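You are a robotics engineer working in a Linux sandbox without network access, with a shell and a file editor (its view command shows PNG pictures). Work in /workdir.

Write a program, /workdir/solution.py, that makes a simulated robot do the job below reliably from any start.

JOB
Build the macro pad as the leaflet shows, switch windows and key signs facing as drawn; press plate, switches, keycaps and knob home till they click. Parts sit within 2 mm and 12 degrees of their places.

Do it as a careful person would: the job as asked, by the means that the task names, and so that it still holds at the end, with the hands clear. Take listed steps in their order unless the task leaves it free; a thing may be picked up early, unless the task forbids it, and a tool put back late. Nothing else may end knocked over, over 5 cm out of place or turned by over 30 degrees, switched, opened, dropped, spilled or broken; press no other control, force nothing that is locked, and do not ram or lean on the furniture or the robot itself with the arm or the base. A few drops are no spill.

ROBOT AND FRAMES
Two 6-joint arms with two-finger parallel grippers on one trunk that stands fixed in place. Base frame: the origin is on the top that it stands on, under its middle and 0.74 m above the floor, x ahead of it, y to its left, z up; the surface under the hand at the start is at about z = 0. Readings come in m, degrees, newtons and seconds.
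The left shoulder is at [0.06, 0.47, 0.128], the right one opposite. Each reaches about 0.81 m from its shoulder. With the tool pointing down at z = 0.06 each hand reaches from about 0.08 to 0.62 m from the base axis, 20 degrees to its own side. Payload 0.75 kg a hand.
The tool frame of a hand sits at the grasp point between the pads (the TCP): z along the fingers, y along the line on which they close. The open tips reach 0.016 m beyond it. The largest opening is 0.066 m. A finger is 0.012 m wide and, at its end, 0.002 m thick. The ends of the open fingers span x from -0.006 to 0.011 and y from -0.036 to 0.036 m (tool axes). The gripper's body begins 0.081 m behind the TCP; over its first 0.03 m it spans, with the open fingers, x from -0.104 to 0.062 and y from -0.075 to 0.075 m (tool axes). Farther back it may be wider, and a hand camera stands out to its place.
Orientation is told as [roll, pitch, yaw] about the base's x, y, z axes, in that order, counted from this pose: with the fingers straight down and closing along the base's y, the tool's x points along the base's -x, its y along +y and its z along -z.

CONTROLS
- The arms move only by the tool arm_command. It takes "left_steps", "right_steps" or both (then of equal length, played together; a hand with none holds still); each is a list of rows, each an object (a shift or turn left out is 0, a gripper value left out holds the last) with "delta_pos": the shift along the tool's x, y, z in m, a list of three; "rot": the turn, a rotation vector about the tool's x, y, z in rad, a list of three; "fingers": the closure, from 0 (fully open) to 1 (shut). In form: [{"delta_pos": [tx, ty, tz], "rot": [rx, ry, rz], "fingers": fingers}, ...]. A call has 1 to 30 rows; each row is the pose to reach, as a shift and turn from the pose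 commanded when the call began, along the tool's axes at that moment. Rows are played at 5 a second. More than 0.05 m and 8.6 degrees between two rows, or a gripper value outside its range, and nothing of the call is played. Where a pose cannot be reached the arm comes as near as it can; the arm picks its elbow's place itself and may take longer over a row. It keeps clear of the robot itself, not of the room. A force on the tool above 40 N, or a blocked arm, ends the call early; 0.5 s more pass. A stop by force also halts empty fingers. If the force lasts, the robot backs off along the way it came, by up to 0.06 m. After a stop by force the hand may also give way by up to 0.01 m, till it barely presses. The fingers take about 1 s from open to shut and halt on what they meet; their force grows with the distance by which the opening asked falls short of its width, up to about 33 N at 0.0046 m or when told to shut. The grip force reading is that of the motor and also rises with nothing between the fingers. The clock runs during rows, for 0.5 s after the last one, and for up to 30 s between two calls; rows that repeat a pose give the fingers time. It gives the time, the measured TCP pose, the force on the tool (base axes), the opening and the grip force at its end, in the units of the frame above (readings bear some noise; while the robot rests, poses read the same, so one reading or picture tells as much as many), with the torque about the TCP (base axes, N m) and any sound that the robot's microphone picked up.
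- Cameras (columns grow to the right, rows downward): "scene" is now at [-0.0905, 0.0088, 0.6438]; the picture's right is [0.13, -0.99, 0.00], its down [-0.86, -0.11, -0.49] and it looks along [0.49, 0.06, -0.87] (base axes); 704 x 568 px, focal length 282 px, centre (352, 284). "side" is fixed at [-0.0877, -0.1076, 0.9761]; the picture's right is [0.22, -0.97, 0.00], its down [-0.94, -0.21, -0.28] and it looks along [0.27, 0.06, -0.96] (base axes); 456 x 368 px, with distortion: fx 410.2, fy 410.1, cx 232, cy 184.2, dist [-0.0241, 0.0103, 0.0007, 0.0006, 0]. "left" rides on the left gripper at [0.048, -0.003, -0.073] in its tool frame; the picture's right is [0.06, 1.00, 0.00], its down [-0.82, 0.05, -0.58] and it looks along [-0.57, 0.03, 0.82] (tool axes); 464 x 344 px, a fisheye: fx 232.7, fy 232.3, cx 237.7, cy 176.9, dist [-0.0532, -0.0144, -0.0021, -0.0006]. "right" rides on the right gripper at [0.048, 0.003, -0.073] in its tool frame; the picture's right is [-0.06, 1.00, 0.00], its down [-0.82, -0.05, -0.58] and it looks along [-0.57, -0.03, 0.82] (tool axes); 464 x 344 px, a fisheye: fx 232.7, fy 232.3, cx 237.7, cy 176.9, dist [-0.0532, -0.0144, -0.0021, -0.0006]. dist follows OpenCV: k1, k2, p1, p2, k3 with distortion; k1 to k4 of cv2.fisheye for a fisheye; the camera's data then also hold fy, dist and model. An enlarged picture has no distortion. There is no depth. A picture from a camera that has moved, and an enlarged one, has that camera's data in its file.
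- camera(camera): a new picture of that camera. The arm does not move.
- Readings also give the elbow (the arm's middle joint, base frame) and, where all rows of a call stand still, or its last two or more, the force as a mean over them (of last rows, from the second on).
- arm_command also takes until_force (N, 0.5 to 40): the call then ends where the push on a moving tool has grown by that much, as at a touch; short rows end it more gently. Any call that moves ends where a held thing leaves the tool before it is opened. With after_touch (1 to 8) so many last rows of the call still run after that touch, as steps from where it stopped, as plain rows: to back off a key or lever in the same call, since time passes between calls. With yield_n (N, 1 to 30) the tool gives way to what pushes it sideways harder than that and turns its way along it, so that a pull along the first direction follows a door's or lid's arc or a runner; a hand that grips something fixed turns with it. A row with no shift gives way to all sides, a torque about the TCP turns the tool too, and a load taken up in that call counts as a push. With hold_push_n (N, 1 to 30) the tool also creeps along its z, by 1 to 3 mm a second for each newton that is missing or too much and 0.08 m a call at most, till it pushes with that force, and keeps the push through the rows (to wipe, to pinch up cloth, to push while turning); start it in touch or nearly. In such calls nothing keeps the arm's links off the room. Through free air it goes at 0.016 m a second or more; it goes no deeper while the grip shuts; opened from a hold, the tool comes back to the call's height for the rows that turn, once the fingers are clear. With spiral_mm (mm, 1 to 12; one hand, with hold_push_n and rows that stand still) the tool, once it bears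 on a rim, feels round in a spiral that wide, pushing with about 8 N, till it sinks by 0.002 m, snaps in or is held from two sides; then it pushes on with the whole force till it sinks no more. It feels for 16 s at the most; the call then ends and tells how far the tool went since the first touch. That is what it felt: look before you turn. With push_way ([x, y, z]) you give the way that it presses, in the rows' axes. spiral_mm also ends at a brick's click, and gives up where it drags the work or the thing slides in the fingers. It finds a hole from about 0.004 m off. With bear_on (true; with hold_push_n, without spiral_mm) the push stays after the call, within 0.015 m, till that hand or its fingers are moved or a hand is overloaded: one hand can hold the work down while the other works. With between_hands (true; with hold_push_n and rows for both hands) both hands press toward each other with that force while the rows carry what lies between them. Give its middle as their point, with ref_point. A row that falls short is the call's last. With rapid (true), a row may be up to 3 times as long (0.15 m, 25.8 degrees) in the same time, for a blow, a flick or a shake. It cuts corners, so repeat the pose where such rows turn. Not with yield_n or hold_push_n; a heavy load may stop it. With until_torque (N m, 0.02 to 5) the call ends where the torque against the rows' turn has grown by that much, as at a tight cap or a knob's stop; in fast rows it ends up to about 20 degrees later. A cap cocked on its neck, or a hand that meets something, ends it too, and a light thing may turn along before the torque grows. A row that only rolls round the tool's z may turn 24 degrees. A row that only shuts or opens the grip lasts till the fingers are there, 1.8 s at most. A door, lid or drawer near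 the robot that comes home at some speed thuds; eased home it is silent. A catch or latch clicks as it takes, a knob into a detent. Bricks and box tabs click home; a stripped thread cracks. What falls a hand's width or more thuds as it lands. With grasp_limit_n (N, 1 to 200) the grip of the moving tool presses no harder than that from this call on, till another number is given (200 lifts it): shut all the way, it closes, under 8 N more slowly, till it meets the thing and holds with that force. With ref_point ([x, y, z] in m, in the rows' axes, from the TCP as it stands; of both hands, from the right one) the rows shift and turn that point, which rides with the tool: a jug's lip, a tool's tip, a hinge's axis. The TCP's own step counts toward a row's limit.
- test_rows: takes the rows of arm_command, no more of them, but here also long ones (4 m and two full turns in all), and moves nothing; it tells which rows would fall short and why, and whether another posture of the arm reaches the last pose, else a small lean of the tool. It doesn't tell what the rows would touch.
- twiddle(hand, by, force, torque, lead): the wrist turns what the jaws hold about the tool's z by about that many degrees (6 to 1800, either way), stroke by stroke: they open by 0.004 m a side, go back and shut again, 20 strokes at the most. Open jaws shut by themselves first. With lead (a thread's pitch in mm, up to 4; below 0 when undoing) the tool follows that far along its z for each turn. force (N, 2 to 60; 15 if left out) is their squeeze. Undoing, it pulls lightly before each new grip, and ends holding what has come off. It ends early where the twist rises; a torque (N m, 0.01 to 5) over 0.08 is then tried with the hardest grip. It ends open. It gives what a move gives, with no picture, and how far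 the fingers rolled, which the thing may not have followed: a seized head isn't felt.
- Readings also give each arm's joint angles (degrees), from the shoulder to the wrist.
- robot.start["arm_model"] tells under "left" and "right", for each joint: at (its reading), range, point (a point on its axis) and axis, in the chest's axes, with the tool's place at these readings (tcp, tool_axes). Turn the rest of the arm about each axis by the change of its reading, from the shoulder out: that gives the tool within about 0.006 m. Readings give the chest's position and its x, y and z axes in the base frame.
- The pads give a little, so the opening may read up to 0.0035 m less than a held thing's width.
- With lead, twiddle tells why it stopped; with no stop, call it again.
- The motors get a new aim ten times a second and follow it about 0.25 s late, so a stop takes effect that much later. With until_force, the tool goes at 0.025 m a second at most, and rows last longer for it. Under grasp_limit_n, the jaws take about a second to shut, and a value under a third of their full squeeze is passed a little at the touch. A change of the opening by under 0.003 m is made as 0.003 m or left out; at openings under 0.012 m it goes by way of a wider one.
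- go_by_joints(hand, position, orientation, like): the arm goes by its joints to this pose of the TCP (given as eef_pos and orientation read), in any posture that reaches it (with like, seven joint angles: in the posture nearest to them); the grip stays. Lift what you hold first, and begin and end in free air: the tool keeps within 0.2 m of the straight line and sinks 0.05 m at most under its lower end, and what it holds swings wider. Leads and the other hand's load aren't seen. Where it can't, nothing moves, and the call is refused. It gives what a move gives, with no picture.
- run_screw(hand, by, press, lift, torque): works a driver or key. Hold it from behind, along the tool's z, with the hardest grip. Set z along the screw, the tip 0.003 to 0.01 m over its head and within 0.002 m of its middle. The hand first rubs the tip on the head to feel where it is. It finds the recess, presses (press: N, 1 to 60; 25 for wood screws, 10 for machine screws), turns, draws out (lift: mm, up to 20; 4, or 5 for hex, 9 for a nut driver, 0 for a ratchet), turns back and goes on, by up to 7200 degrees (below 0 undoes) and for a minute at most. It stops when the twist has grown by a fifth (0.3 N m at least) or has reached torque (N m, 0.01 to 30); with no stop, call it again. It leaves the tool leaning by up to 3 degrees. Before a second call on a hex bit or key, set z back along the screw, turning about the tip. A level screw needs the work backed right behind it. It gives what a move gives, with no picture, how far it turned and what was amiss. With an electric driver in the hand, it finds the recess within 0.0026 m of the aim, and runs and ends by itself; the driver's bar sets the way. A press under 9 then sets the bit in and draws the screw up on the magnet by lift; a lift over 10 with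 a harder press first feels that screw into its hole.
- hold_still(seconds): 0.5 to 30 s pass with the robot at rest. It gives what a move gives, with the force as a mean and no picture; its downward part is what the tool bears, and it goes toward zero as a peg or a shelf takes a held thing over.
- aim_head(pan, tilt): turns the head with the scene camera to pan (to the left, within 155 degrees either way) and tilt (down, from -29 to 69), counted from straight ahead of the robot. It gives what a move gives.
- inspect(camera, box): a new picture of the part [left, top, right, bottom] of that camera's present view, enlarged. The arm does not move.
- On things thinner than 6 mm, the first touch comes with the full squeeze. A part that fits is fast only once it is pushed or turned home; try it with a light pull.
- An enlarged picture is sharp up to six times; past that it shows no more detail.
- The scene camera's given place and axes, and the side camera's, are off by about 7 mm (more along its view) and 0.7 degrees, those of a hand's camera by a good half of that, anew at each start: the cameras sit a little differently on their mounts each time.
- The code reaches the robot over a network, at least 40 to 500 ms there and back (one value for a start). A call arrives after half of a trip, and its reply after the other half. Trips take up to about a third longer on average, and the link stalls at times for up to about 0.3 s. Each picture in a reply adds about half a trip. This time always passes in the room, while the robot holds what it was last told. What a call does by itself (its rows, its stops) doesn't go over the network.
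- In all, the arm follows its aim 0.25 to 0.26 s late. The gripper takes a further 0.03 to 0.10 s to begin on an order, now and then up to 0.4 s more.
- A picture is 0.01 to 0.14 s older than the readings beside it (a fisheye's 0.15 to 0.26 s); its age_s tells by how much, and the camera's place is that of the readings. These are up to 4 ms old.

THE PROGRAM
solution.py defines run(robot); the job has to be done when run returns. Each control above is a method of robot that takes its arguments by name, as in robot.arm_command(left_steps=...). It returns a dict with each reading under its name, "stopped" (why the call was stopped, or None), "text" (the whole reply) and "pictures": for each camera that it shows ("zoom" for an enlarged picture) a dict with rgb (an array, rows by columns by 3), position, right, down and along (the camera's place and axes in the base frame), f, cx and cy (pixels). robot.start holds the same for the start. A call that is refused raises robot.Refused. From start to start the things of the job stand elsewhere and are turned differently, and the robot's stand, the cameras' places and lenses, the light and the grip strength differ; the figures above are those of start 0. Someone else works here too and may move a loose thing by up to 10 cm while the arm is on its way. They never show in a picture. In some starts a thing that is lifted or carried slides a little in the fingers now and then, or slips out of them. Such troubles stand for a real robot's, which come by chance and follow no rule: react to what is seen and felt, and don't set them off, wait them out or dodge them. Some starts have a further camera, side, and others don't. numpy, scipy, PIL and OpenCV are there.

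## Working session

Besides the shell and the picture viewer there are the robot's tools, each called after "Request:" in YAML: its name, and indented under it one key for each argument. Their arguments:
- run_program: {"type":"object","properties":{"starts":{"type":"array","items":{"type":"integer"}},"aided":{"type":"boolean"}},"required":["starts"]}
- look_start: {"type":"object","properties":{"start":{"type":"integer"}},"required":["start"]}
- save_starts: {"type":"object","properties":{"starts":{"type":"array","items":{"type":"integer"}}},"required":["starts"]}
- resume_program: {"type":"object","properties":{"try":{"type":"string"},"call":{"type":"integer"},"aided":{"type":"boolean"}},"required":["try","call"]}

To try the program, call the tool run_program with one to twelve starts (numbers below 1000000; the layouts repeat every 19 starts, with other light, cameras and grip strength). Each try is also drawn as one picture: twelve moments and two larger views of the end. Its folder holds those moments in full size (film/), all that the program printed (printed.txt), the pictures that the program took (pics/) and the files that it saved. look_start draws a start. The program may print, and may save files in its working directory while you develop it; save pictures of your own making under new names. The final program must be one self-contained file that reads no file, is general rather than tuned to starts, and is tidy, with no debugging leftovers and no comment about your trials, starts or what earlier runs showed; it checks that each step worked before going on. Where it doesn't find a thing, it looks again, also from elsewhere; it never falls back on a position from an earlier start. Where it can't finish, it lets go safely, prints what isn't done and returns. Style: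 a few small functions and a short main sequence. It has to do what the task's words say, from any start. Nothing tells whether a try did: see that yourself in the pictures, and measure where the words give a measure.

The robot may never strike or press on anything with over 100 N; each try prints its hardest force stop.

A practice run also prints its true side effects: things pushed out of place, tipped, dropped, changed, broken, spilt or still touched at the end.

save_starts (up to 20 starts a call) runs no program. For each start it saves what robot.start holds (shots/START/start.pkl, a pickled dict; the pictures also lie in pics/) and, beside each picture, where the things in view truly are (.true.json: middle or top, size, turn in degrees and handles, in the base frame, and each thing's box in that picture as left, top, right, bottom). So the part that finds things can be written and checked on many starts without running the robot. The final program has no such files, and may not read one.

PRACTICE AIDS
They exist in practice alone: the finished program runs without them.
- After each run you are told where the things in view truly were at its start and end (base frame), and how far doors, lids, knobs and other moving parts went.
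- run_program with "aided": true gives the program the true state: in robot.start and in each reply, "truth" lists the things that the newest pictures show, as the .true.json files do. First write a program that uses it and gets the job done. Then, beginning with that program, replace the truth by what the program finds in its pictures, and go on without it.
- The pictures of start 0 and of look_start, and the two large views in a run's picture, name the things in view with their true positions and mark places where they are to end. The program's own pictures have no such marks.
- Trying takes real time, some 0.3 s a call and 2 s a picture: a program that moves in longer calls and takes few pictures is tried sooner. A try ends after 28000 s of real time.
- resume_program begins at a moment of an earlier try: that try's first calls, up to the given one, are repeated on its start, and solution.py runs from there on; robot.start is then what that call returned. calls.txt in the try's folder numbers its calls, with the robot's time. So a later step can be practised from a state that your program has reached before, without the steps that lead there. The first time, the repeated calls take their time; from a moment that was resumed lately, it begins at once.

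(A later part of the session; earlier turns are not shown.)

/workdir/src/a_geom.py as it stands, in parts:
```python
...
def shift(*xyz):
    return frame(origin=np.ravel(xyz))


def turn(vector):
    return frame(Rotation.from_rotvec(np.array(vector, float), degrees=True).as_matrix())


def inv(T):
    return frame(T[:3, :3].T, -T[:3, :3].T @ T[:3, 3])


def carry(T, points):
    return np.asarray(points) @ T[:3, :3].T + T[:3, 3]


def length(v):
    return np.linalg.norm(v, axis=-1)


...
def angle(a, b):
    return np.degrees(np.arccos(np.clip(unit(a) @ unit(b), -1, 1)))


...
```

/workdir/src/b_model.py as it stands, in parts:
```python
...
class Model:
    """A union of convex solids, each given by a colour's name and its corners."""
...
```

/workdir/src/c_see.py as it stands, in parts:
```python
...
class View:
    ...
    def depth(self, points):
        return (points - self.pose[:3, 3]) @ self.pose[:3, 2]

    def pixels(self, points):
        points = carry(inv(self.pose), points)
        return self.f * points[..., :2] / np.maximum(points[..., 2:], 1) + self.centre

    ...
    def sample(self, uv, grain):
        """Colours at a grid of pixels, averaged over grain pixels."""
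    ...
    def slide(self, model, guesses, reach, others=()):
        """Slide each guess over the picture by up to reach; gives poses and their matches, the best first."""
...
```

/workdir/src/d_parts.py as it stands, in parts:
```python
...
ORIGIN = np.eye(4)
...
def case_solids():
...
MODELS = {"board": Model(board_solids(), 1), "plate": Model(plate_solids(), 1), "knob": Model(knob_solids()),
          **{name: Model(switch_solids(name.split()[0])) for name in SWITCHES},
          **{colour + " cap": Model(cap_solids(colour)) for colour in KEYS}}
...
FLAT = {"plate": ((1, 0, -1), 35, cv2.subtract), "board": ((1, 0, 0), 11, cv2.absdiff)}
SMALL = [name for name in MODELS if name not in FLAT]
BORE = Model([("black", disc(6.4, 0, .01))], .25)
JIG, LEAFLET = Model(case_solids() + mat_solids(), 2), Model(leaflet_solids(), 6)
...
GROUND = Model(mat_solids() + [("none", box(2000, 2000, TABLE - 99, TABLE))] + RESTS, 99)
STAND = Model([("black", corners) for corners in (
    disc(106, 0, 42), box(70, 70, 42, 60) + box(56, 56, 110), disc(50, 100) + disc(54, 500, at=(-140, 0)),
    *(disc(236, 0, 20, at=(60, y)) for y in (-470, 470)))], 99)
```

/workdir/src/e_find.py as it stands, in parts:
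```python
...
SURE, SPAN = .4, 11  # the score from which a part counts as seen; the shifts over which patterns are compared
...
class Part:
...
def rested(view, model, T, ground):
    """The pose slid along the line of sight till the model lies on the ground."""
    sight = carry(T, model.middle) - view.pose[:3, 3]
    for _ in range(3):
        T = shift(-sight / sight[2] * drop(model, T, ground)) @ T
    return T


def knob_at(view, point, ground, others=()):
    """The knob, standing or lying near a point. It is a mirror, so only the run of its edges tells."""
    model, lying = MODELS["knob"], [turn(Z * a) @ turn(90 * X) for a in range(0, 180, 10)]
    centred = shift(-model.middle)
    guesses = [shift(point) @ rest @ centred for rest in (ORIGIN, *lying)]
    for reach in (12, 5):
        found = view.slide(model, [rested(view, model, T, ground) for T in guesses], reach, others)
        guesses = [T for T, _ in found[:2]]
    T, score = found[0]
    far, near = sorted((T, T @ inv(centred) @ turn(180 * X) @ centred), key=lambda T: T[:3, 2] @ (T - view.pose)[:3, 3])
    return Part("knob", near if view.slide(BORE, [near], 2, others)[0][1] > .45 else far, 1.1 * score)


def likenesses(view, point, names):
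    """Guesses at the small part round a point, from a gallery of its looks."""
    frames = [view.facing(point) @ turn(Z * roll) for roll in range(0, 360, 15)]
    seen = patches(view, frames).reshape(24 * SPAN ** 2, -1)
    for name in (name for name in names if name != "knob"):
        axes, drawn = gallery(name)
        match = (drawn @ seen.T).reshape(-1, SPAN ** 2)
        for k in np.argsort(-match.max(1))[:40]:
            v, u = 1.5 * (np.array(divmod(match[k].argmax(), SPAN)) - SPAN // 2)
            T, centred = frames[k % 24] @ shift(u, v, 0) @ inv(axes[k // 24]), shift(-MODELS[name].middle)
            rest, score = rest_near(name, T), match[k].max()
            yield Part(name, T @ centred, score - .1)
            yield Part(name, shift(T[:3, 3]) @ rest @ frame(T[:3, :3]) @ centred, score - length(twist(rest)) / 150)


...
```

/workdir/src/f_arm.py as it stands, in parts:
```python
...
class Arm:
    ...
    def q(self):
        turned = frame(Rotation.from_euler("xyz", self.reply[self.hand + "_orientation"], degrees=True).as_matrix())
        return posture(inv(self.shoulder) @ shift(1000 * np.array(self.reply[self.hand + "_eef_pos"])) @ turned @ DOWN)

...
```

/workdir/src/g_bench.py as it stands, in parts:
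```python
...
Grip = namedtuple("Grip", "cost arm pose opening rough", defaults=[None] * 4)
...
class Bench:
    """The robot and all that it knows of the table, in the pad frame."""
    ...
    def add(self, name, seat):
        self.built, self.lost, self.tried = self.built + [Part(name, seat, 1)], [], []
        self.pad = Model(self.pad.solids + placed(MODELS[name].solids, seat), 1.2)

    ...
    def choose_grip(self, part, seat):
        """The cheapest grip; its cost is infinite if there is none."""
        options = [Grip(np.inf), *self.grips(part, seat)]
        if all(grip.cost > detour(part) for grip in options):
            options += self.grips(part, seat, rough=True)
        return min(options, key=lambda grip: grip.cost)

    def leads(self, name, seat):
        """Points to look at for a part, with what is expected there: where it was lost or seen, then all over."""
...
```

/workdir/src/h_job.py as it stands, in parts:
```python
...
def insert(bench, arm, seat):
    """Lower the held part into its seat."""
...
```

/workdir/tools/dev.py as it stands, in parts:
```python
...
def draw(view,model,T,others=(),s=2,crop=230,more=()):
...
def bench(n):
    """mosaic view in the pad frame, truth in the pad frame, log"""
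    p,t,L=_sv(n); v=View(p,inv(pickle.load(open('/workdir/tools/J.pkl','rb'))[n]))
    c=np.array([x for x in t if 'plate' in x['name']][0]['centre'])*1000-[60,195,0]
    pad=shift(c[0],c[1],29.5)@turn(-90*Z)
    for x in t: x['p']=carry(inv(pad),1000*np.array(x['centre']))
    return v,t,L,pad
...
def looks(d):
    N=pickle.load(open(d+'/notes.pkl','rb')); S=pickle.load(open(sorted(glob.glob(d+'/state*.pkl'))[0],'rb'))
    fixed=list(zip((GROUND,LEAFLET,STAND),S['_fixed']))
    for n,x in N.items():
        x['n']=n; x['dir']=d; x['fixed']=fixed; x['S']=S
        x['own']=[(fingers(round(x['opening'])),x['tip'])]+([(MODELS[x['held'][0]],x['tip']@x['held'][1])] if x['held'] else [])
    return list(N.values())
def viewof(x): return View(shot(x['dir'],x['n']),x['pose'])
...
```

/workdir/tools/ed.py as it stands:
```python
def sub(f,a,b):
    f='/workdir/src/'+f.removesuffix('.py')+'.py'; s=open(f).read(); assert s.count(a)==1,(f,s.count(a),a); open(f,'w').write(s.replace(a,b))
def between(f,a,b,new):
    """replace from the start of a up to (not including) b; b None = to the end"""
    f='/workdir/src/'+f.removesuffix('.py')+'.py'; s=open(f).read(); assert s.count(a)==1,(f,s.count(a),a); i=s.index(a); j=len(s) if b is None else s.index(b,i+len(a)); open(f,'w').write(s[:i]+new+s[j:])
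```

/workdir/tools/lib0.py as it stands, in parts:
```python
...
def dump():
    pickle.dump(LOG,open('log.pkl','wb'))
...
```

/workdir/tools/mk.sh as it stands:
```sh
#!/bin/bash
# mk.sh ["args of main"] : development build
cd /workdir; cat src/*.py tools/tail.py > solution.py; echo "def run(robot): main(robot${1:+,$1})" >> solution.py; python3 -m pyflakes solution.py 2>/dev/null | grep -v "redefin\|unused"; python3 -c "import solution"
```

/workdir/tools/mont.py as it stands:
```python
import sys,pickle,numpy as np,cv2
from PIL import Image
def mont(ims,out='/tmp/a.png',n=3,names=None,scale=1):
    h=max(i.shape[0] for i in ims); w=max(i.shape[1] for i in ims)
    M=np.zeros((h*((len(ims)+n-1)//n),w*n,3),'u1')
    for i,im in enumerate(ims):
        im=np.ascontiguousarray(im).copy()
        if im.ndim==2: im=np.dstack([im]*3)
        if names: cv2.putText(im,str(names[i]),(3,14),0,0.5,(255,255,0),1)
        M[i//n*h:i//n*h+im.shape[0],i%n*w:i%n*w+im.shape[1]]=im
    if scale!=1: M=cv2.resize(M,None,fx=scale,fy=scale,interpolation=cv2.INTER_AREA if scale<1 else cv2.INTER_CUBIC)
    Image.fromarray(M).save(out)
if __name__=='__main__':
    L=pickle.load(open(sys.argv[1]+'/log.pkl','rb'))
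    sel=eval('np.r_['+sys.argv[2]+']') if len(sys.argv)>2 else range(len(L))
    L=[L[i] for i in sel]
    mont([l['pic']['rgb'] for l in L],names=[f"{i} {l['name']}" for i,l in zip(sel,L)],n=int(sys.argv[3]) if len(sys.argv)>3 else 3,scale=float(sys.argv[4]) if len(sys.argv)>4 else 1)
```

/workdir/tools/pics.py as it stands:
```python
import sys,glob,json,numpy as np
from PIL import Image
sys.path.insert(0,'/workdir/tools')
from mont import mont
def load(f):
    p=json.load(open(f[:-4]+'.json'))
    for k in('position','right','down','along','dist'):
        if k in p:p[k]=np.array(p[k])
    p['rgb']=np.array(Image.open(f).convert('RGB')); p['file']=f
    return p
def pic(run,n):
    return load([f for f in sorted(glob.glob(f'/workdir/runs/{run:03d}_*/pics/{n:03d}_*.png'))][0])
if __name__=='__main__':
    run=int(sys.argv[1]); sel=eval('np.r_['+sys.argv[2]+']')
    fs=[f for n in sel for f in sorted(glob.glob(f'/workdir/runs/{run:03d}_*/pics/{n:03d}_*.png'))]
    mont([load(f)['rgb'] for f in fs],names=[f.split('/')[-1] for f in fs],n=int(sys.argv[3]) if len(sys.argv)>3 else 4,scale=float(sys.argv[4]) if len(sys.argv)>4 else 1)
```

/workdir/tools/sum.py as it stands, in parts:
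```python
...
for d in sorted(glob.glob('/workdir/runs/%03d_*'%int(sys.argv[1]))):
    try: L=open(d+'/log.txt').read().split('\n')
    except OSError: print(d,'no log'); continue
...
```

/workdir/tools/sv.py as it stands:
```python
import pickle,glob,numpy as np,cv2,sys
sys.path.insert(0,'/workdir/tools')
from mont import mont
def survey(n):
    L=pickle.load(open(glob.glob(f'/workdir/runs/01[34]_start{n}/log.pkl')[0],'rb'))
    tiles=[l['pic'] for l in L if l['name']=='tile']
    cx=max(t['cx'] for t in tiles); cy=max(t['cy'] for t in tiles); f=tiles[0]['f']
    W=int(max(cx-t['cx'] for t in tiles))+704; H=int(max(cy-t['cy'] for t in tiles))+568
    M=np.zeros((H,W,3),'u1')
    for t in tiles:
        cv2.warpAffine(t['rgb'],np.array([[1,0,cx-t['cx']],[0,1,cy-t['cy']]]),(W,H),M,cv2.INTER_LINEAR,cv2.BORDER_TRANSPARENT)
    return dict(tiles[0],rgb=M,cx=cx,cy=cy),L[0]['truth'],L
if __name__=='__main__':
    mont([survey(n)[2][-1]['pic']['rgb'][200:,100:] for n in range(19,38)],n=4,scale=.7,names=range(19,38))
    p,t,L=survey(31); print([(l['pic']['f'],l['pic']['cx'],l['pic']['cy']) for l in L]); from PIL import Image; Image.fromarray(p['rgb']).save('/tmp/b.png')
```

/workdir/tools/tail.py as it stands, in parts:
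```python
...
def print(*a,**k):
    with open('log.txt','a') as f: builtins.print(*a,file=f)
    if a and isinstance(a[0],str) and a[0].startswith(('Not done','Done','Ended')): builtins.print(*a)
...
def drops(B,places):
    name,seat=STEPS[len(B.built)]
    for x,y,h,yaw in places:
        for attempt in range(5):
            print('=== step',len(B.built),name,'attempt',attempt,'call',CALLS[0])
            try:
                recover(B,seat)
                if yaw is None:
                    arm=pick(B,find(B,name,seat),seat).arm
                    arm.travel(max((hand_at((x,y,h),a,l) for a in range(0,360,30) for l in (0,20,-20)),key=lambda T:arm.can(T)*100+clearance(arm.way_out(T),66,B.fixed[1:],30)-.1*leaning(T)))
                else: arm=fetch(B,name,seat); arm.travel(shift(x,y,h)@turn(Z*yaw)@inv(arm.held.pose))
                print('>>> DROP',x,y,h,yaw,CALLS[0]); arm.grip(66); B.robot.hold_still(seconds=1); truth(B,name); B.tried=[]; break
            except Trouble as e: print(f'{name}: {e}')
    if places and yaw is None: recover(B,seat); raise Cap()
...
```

View /tmp/a.png

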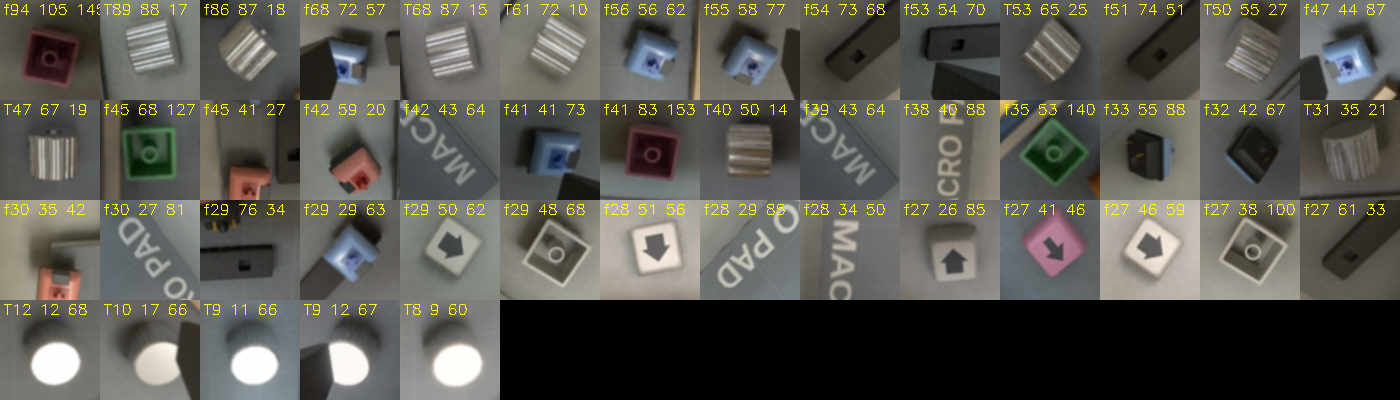

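```bash
cd /workdir; cat > /tmp/e.py <<'E'
import sys; sys.path.insert(0,'/workdir/tools')
from ed import *
between('e_find','def knob_at(view','def likenesses','''def knurl(view, T):
    """How much more the knob's side changes round its axis than along it, as its ridges make it do."""
    x, y, _ = carry(inv(T), view.pose[:3, 3])
    side = [[(9 * np.cos(a), 9 * np.sin(a), z) for a in np.arctan2(y, x) + np.linspace(-.7, .7, 25)]
            for z in range(3, 12)]
    shade = view.sample(view.pixels(carry(T, side)), 1)[..., 0]
    return np.median(np.abs(np.diff(shade.mean(0)))) / (np.abs(np.diff(shade, axis=0)).mean() + .01 * shade.mean())


def knob_at(view, point, ground, others=()):
    """The knob near a point. It is a mirror, so only its edges tell and, where it lies, its ridges."""
    model, lying = MODELS["knob"], [turn(Z * a) @ turn(90 * X) for a in range(0, 180, 10)]
    centred = shift(-model.middle)
    guesses = [shift(point) @ rest @ centred for rest in (ORIGIN, *lying)]
    for reach in (12, 5):
        slid = view.slide(model, [rested(view, model, T, ground) for T in guesses], reach, others)
        found = sorted(((T, score * (T[2, 2] > .5 or np.interp(knurl(view, T), (.3, 1.5), (.6, 1.1))))
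                        for T, score in slid), key=lambda pair: -pair[1])
        guesses = [T for T, _ in found[:2]]
    T, score = found[0]
    far, near = sorted((T, T @ inv(centred) @ turn(180 * X) @ centred), key=lambda T: T[:3, 2] @ (T - view.pose)[:3, 3])
    return Part("knob", near if view.slide(BORE, [near], 2, others)[0][1] > .45 else far, 1.1 * score)


''')
E
python3 /tmp/e.py; grep -n "def carry" -A4 src/a_geom.py
cat > /tmp/k3.py <<'E'
exec(open('/workdir/tools/dev.py').read())
new=knob_at
s=open('/workdir/old/src11/e_find.py').read(); exec(s[s.index('def knob_at'):s.index('def likenesses')]); old=knob_at
out=[]
ds=[d for d in sorted(glob.glob('runs/0[2-4]*')) if glob.glob(d+'/state*.pkl') and glob.glob(d+'/notes.pkl') and glob.glob(d+'/log.txt')]
for d in ds[int(sys.argv[1])::2]:
    txt=open(d+'/log.txt').read()
    if ' knob attempt' not in txt: continue
    try: L={x['n']:x for x in looks(d)}
    except Exception as e: print(d,e); continue
    knobstep=False; p=None
    for l in txt.split('\n'):
        if l.startswith('=== step'): knobstep='knob' in l
        m=re.match(r'\s+(\d+) (\w+ scan|again)',l)
        if knobstep and m and int(m[1]) in L:
            if 'scan' in m[2]:
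                f=re.findall(r'knob (\S+) \[(.*?)\] t(\d+)',l)
                if not f: continue
                p=np.array(f[0][1].split(),float)
            x=L[int(m[1])]
            try: v=viewof(x)
            except Exception: continue
            a,b=(f(v,p,[(GROUND,ORIGIN)],x['own']) for f in (old,new))
            out.append(dict(d=d,n=x['n'],kind=m[2][-5:],p=p,a=(a.pose,a.score),b=(b.pose,b.score),k=knurl(v,b.pose),
              crop=np.vstack([cv2.resize(draw(v,q.model,q.pose,x['own'],s=1,crop=int(18*v.f/v.depth(q.middle))),(100,100),interpolation=cv2.INTER_AREA) for q in (a,b)])))
pickle.dump(out,open('/tmp/k3_%s.pkl'%sys.argv[1],'wb')); print(len(out))
E
(python3 /tmp/k3.py 0 & python3 /tmp/k3.py 1; wait)
cat > /tmp/k4.py <<'E'
exec(open('/workdir/tools/dev.py').read())
D=pickle.load(open('/tmp/k3_0.pkl','rb'))+pickle.load(open('/tmp/k3_1.pkl','rb'))
t=lambda T:angle(T[:3,2],Z)
S=[x for x in D if abs(x['a'][0][2,2])<.5 or abs(x['b'][0][2,2])<.5]
S.sort(key=lambda x:-max(x['a'][1],x['b'][1])); print(len(D),len(S))
S=S[int(sys.argv[1]):][:84]
for x in S: cv2.putText(x['crop'],'%.2f t%.0f k%.1f'%(x['b'][1],t(x['b'][0]),x['k']),(2,114),0,.4,(255,255,0),1)
mont([x['crop'] for x in S],n=14,names=['%s%.2f t%.0f'%(x['kind'].strip()[0],x['a'][1],t(x['a'][0])) for x in S])
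E
python3 /tmp/k4.py 0
```

```text
42:def carry(T, points):
43-    return np.asarray(points) @ T[:3, :3].T + T[:3, 3]
44-
45-
46-def length(v):
81
103
184 96
```

View /tmp/a.png

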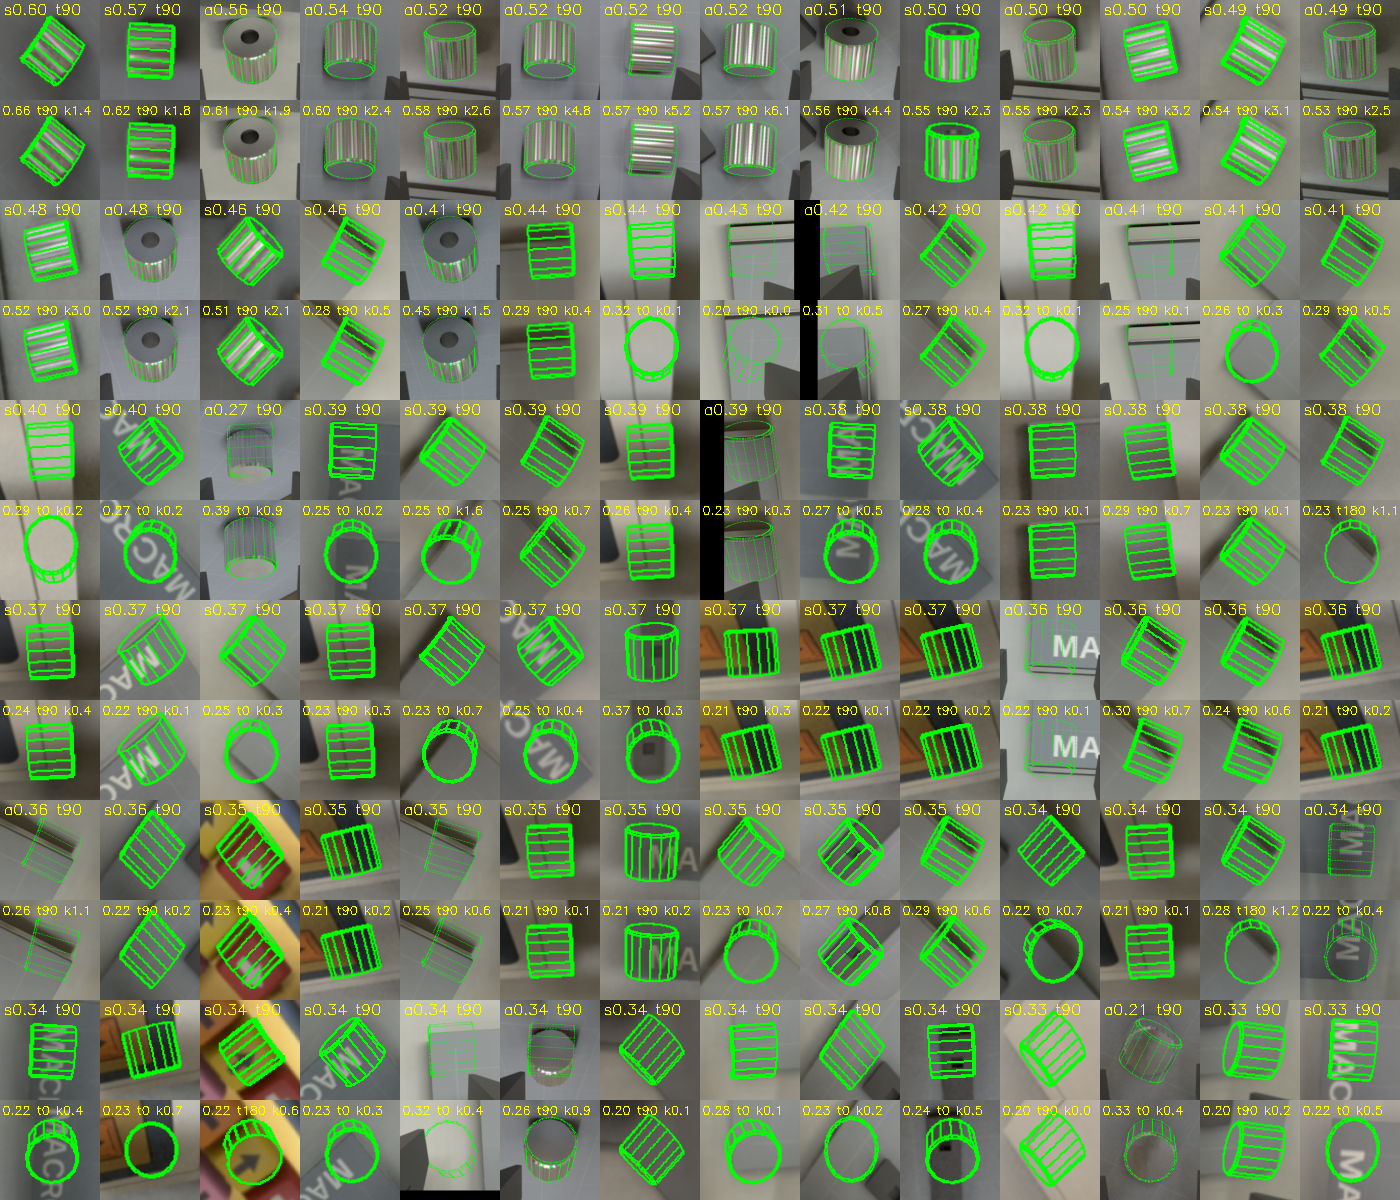

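```bash
cd /workdir; cat > /tmp/e.py <<'E'
import sys; sys.path.insert(0,'/workdir/tools')
from ed import *
between('g_bench','        def named():','        step = 70','''        def faith(part):
            return part.score - .05 * sum(length(T[:3, 3] - part.middle) < 25 for T in self.tried)

        def named():
            parts = [part for part in self.loose if part.name == name and (faith(part) > SURE or name in FLAT)]
            parts.sort(key=lambda part: min(self.choose_grip(part, seat).cost, 400) - 100 * part.score)
            return [(part.middle, part) for part in parts]
        while self.lost:
            yield self.lost.pop(0), None
        yield from 2 * named()
        for most in (6, None):
            self.survey()
            yield from named()
            unclear = [part for part in self.loose if name in SMALL and (faith(part) < .7 or part.name == "knob")]
            yield from ((part.middle, None) for part in sorted(unclear, key=faith, reverse=True)[:most])
''')
E
python3 /tmp/e.py
cat > /tmp/s5.py <<'E'
exec(open('tools/dev.py').read())
F={**pickle.load(open('/tmp/flat19.pkl','rb')),**pickle.load(open('/tmp/flat29.pkl','rb'))}; I=np.eye(4)
KN={19:(35,55),20:(-40,70),21:(-43,58),22:(77,100),23:(12,110),24:(-155,110),25:(157,152),26:(-118,115),27:(-87,65),28:(80,92),29:(-17,107),30:(26,65),31:(153,125),32:(-124,125),33:(170,40),34:(-45,73),35:(35,137),36:(14,61),37:(53,135)}
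from sv import survey as _s
import builtins
for n in map(int,sys.argv[1:]):
    v,t,L,pad=bench(n); t0=time.time(); B=Bench.__new__(Bench); B.head=v.pose; B.fixed=[(GROUND,I),(LEAFLET,F[n][0]),(STAND,inv(pad))]; B.built=[]; B.pad=Model(case_solids(),1.2)
    print=lambda *a:0; B.survey(_s(n)[0]); print=builtins.print; K=B.loose
    out=[]; used=set()
    for x in t+[dict(name='knob',p=np.r_[KN[n],-12],tilt=90*(n==25))]:
        name=x['name'].replace('pad ','').replace('keycap','cap'); name=name.split()[-1] if name.endswith(('board','plate')) else name
        d=[length(k.middle-x['p']) for k in K]; i=np.argmin(d); k=K[i]; used.add(i) if d[i]<20 else 0
        tl=angle(k.pose[:3,2],Z)
        if name not in FLAT and (d[i]>9 or k.name!=name or k.score<.4 or name=='knob'): out.append(f"[{name} t{x['tilt']}: {k.name} d{d[i]:.0f} t{tl:.0f} {k.score:.2f}]")
    print(n,len(K),*out,'| rest:',*[f'{k.name[:4]} {k.score:.2f}' for i,k in enumerate(K) if i not in used][:7],flush=True)
E
(python3 /tmp/s5.py 19 20 21 22 23 24 25 26 27 28 > /tmp/o0 2>&1 & python3 /tmp/s5.py 29 30 31 32 33 34 35 36 37 > /tmp/o1 2>&1; wait); cat /tmp/o0 /tmp/o1
```

```text
Still running in the background as job /tmp/bash_jobs.1000/301c430ea5cd (pid 13025).
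```

```bash
cat /tmp/o0 /tmp/o1
```

```text
19 39 [knob t0: knob d4 t0 0.30] | rest: oran 0.88 pink 0.68 whit 0.40 whit 0.33 knob 0.30 knob 0.27 whit 0.26
20 35 [knob t0: knob d4 t0 0.26] | rest: oran 0.85 pink 0.53 whit 0.33 knob 0.33 whit 0.32 whit 0.30 knob 0.26
21 36 [blue switch t31: knob d1 t90 0.31] [white cap t0: knob d3 t180 0.38] [knob t0: knob d2 t0 0.30] | rest: oran 0.82 blue 0.63 pink 0.62 whit 0.31 red  0.31 whit 0.29 whit 0.27
22 34 [yellow cap t0: purple cap d121 t2 0.78] [knob t0: knob d4 t90 0.22] | rest: oran 0.80 pink 0.54 whit 0.30 whit 0.29 whit 0.29 whit 0.29 whit 0.29
23 31 [red switch t123: blue switch d4 t122 0.39] [blue switch t31: knob d15 t180 0.41] [blue switch t123: knob d3 t180 0.41] [blue switch t123: knob d3 t180 0.23] [knob t0: knob d3 t0 0.35] | rest: oran 0.81 pink 0.54 knob 0.34 whit 0.33 knob 0.30 whit 0.30 red  0.29
24 35 [blue switch t32: blue switch d1 t31 0.30] [knob t0: knob d6 t0 0.38] | rest: oran 0.82 pink 0.52 red  0.30 whit 0.30 whit 0.28 red  0.28 whit 0.26
25 33 [knob t90: knob d10 t90 0.34] | rest: oran 0.80 pink 0.49 whit 0.38 whit 0.31 red  0.29 whit 0.28 whit 0.26
26 35 [knob t0: knob d3 t0 0.40] | rest: oran 0.68 pink 0.53 whit 0.35 whit 0.34 whit 0.28 knob 0.28 knob 0.27
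27 33 [knob t0: knob d2 t0 0.24] | rest: oran 0.84 pink 0.47 knob 0.38 whit 0.35 whit 0.34 knob 0.32 red  0.30
28 36 [red switch t90: red switch d3 t103 0.35] [knob t0: knob d2 t0 0.24] | rest: oran 0.85 pink 0.54 knob 0.41 whit 0.35 whit 0.35 knob 0.32 knob 0.32
29 33 [knob t0: knob d3 t0 0.24] | rest: oran 0.82 pink 0.68 whit 0.39 whit 0.38 knob 0.33 red  0.29 knob 0.29
30 32 [blue switch t105: knob d1 t180 0.32] [white cap t0: green cap d79 t1 0.81] [knob t0: knob d3 t0 0.27] | rest: oran 0.81 pink 0.41 knob 0.30 knob 0.28 whit 0.28 knob 0.22 whit 0.22
31 34 [knob t0: knob d3 t0 0.44] | rest: oran 0.81 pink 0.58 knob 0.41 knob 0.36 knob 0.32 whit 0.29 whit 0.27
32 37 [red switch t24: knob d2 t180 0.25] [knob t0: knob d2 t0 0.43] | rest: oran 0.85 pink 0.41 whit 0.40 whit 0.40 knob 0.40 knob 0.30 whit 0.30
33 37 [knob t0: knob d5 t180 0.49] | rest: oran 0.85 pink 0.42 whit 0.35 knob 0.35 whit 0.34 whit 0.33 knob 0.30
34 33 [knob t0: knob d4 t0 0.28] | rest: oran 0.85 pink 0.63 whit 0.34 whit 0.32 whit 0.30 whit 0.28 whit 0.25
35 41 [knob t0: knob d15 t0 0.44] | rest: oran 0.87 pink 0.65 whit 0.34 whit 0.33 knob 0.32 whit 0.30 whit 0.30
36 35 [knob t0: knob d1 t0 0.39] | rest: oran 0.85 pink 0.60 red  0.30 knob 0.28 whit 0.27 knob 0.26 knob 0.25
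37 38 [knob t0: knob d1 t180 0.38] | rest: oran 0.69 pink 0.59 knob 0.40 whit 0.35 whit 0.30 red  0.29 red  0.28
```

```bash
cd /workdir; cat > /tmp/t.py <<'E'
exec(open('tools/dev.py').read())
B=Bench.__new__(Bench); B.lost=[]; B.tried=[shift(100,0,-10)]*2; B.pad=Model(case_solids(),1.2)
B.loose=[Part('knob',shift(100,0,-19),.45),Part('knob',shift(0,90,-19),.38),Part('knob',shift(50,90,-19),.6)]
B.survey=lambda:print('survey'); B.choose_grip=lambda p,s:Grip(1)
for i,(p,e) in zip(range(12),B.leads('knob',ORIGIN)): print(p,e is not None)
E
python3 /tmp/t.py; cp -r src old/src12; tools/mk.sh "cap=3000"; awk 'length>120' <(cat src/*.py | grep -v '#D$'); python3 -c "print([(s,s%19) for s in (76,83,84,87,88,89,93,98,99,101,110,94)])"
```

```text
[ 50.    90.   -11.44] True
[ 50.    90.   -11.44] True
survey
[ 50.    90.   -11.44] True
[ 50.    90.   -11.44] False
[  0.    90.   -11.44] False
[100.     0.   -11.44] False
survey
[ 50.    90.   -11.44] True
[ 50.    90.   -11.44] False
[  0.    90.   -11.44] False
[100.     0.   -11.44] False
[ 0.   0.  -3.9] False
[-70.    0.   -4.6] False
[(76, 0), (83, 7), (84, 8), (87, 11), (88, 12), (89, 13), (93, 17), (98, 3), (99, 4), (101, 6), (110, 15), (94, 18)]
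```

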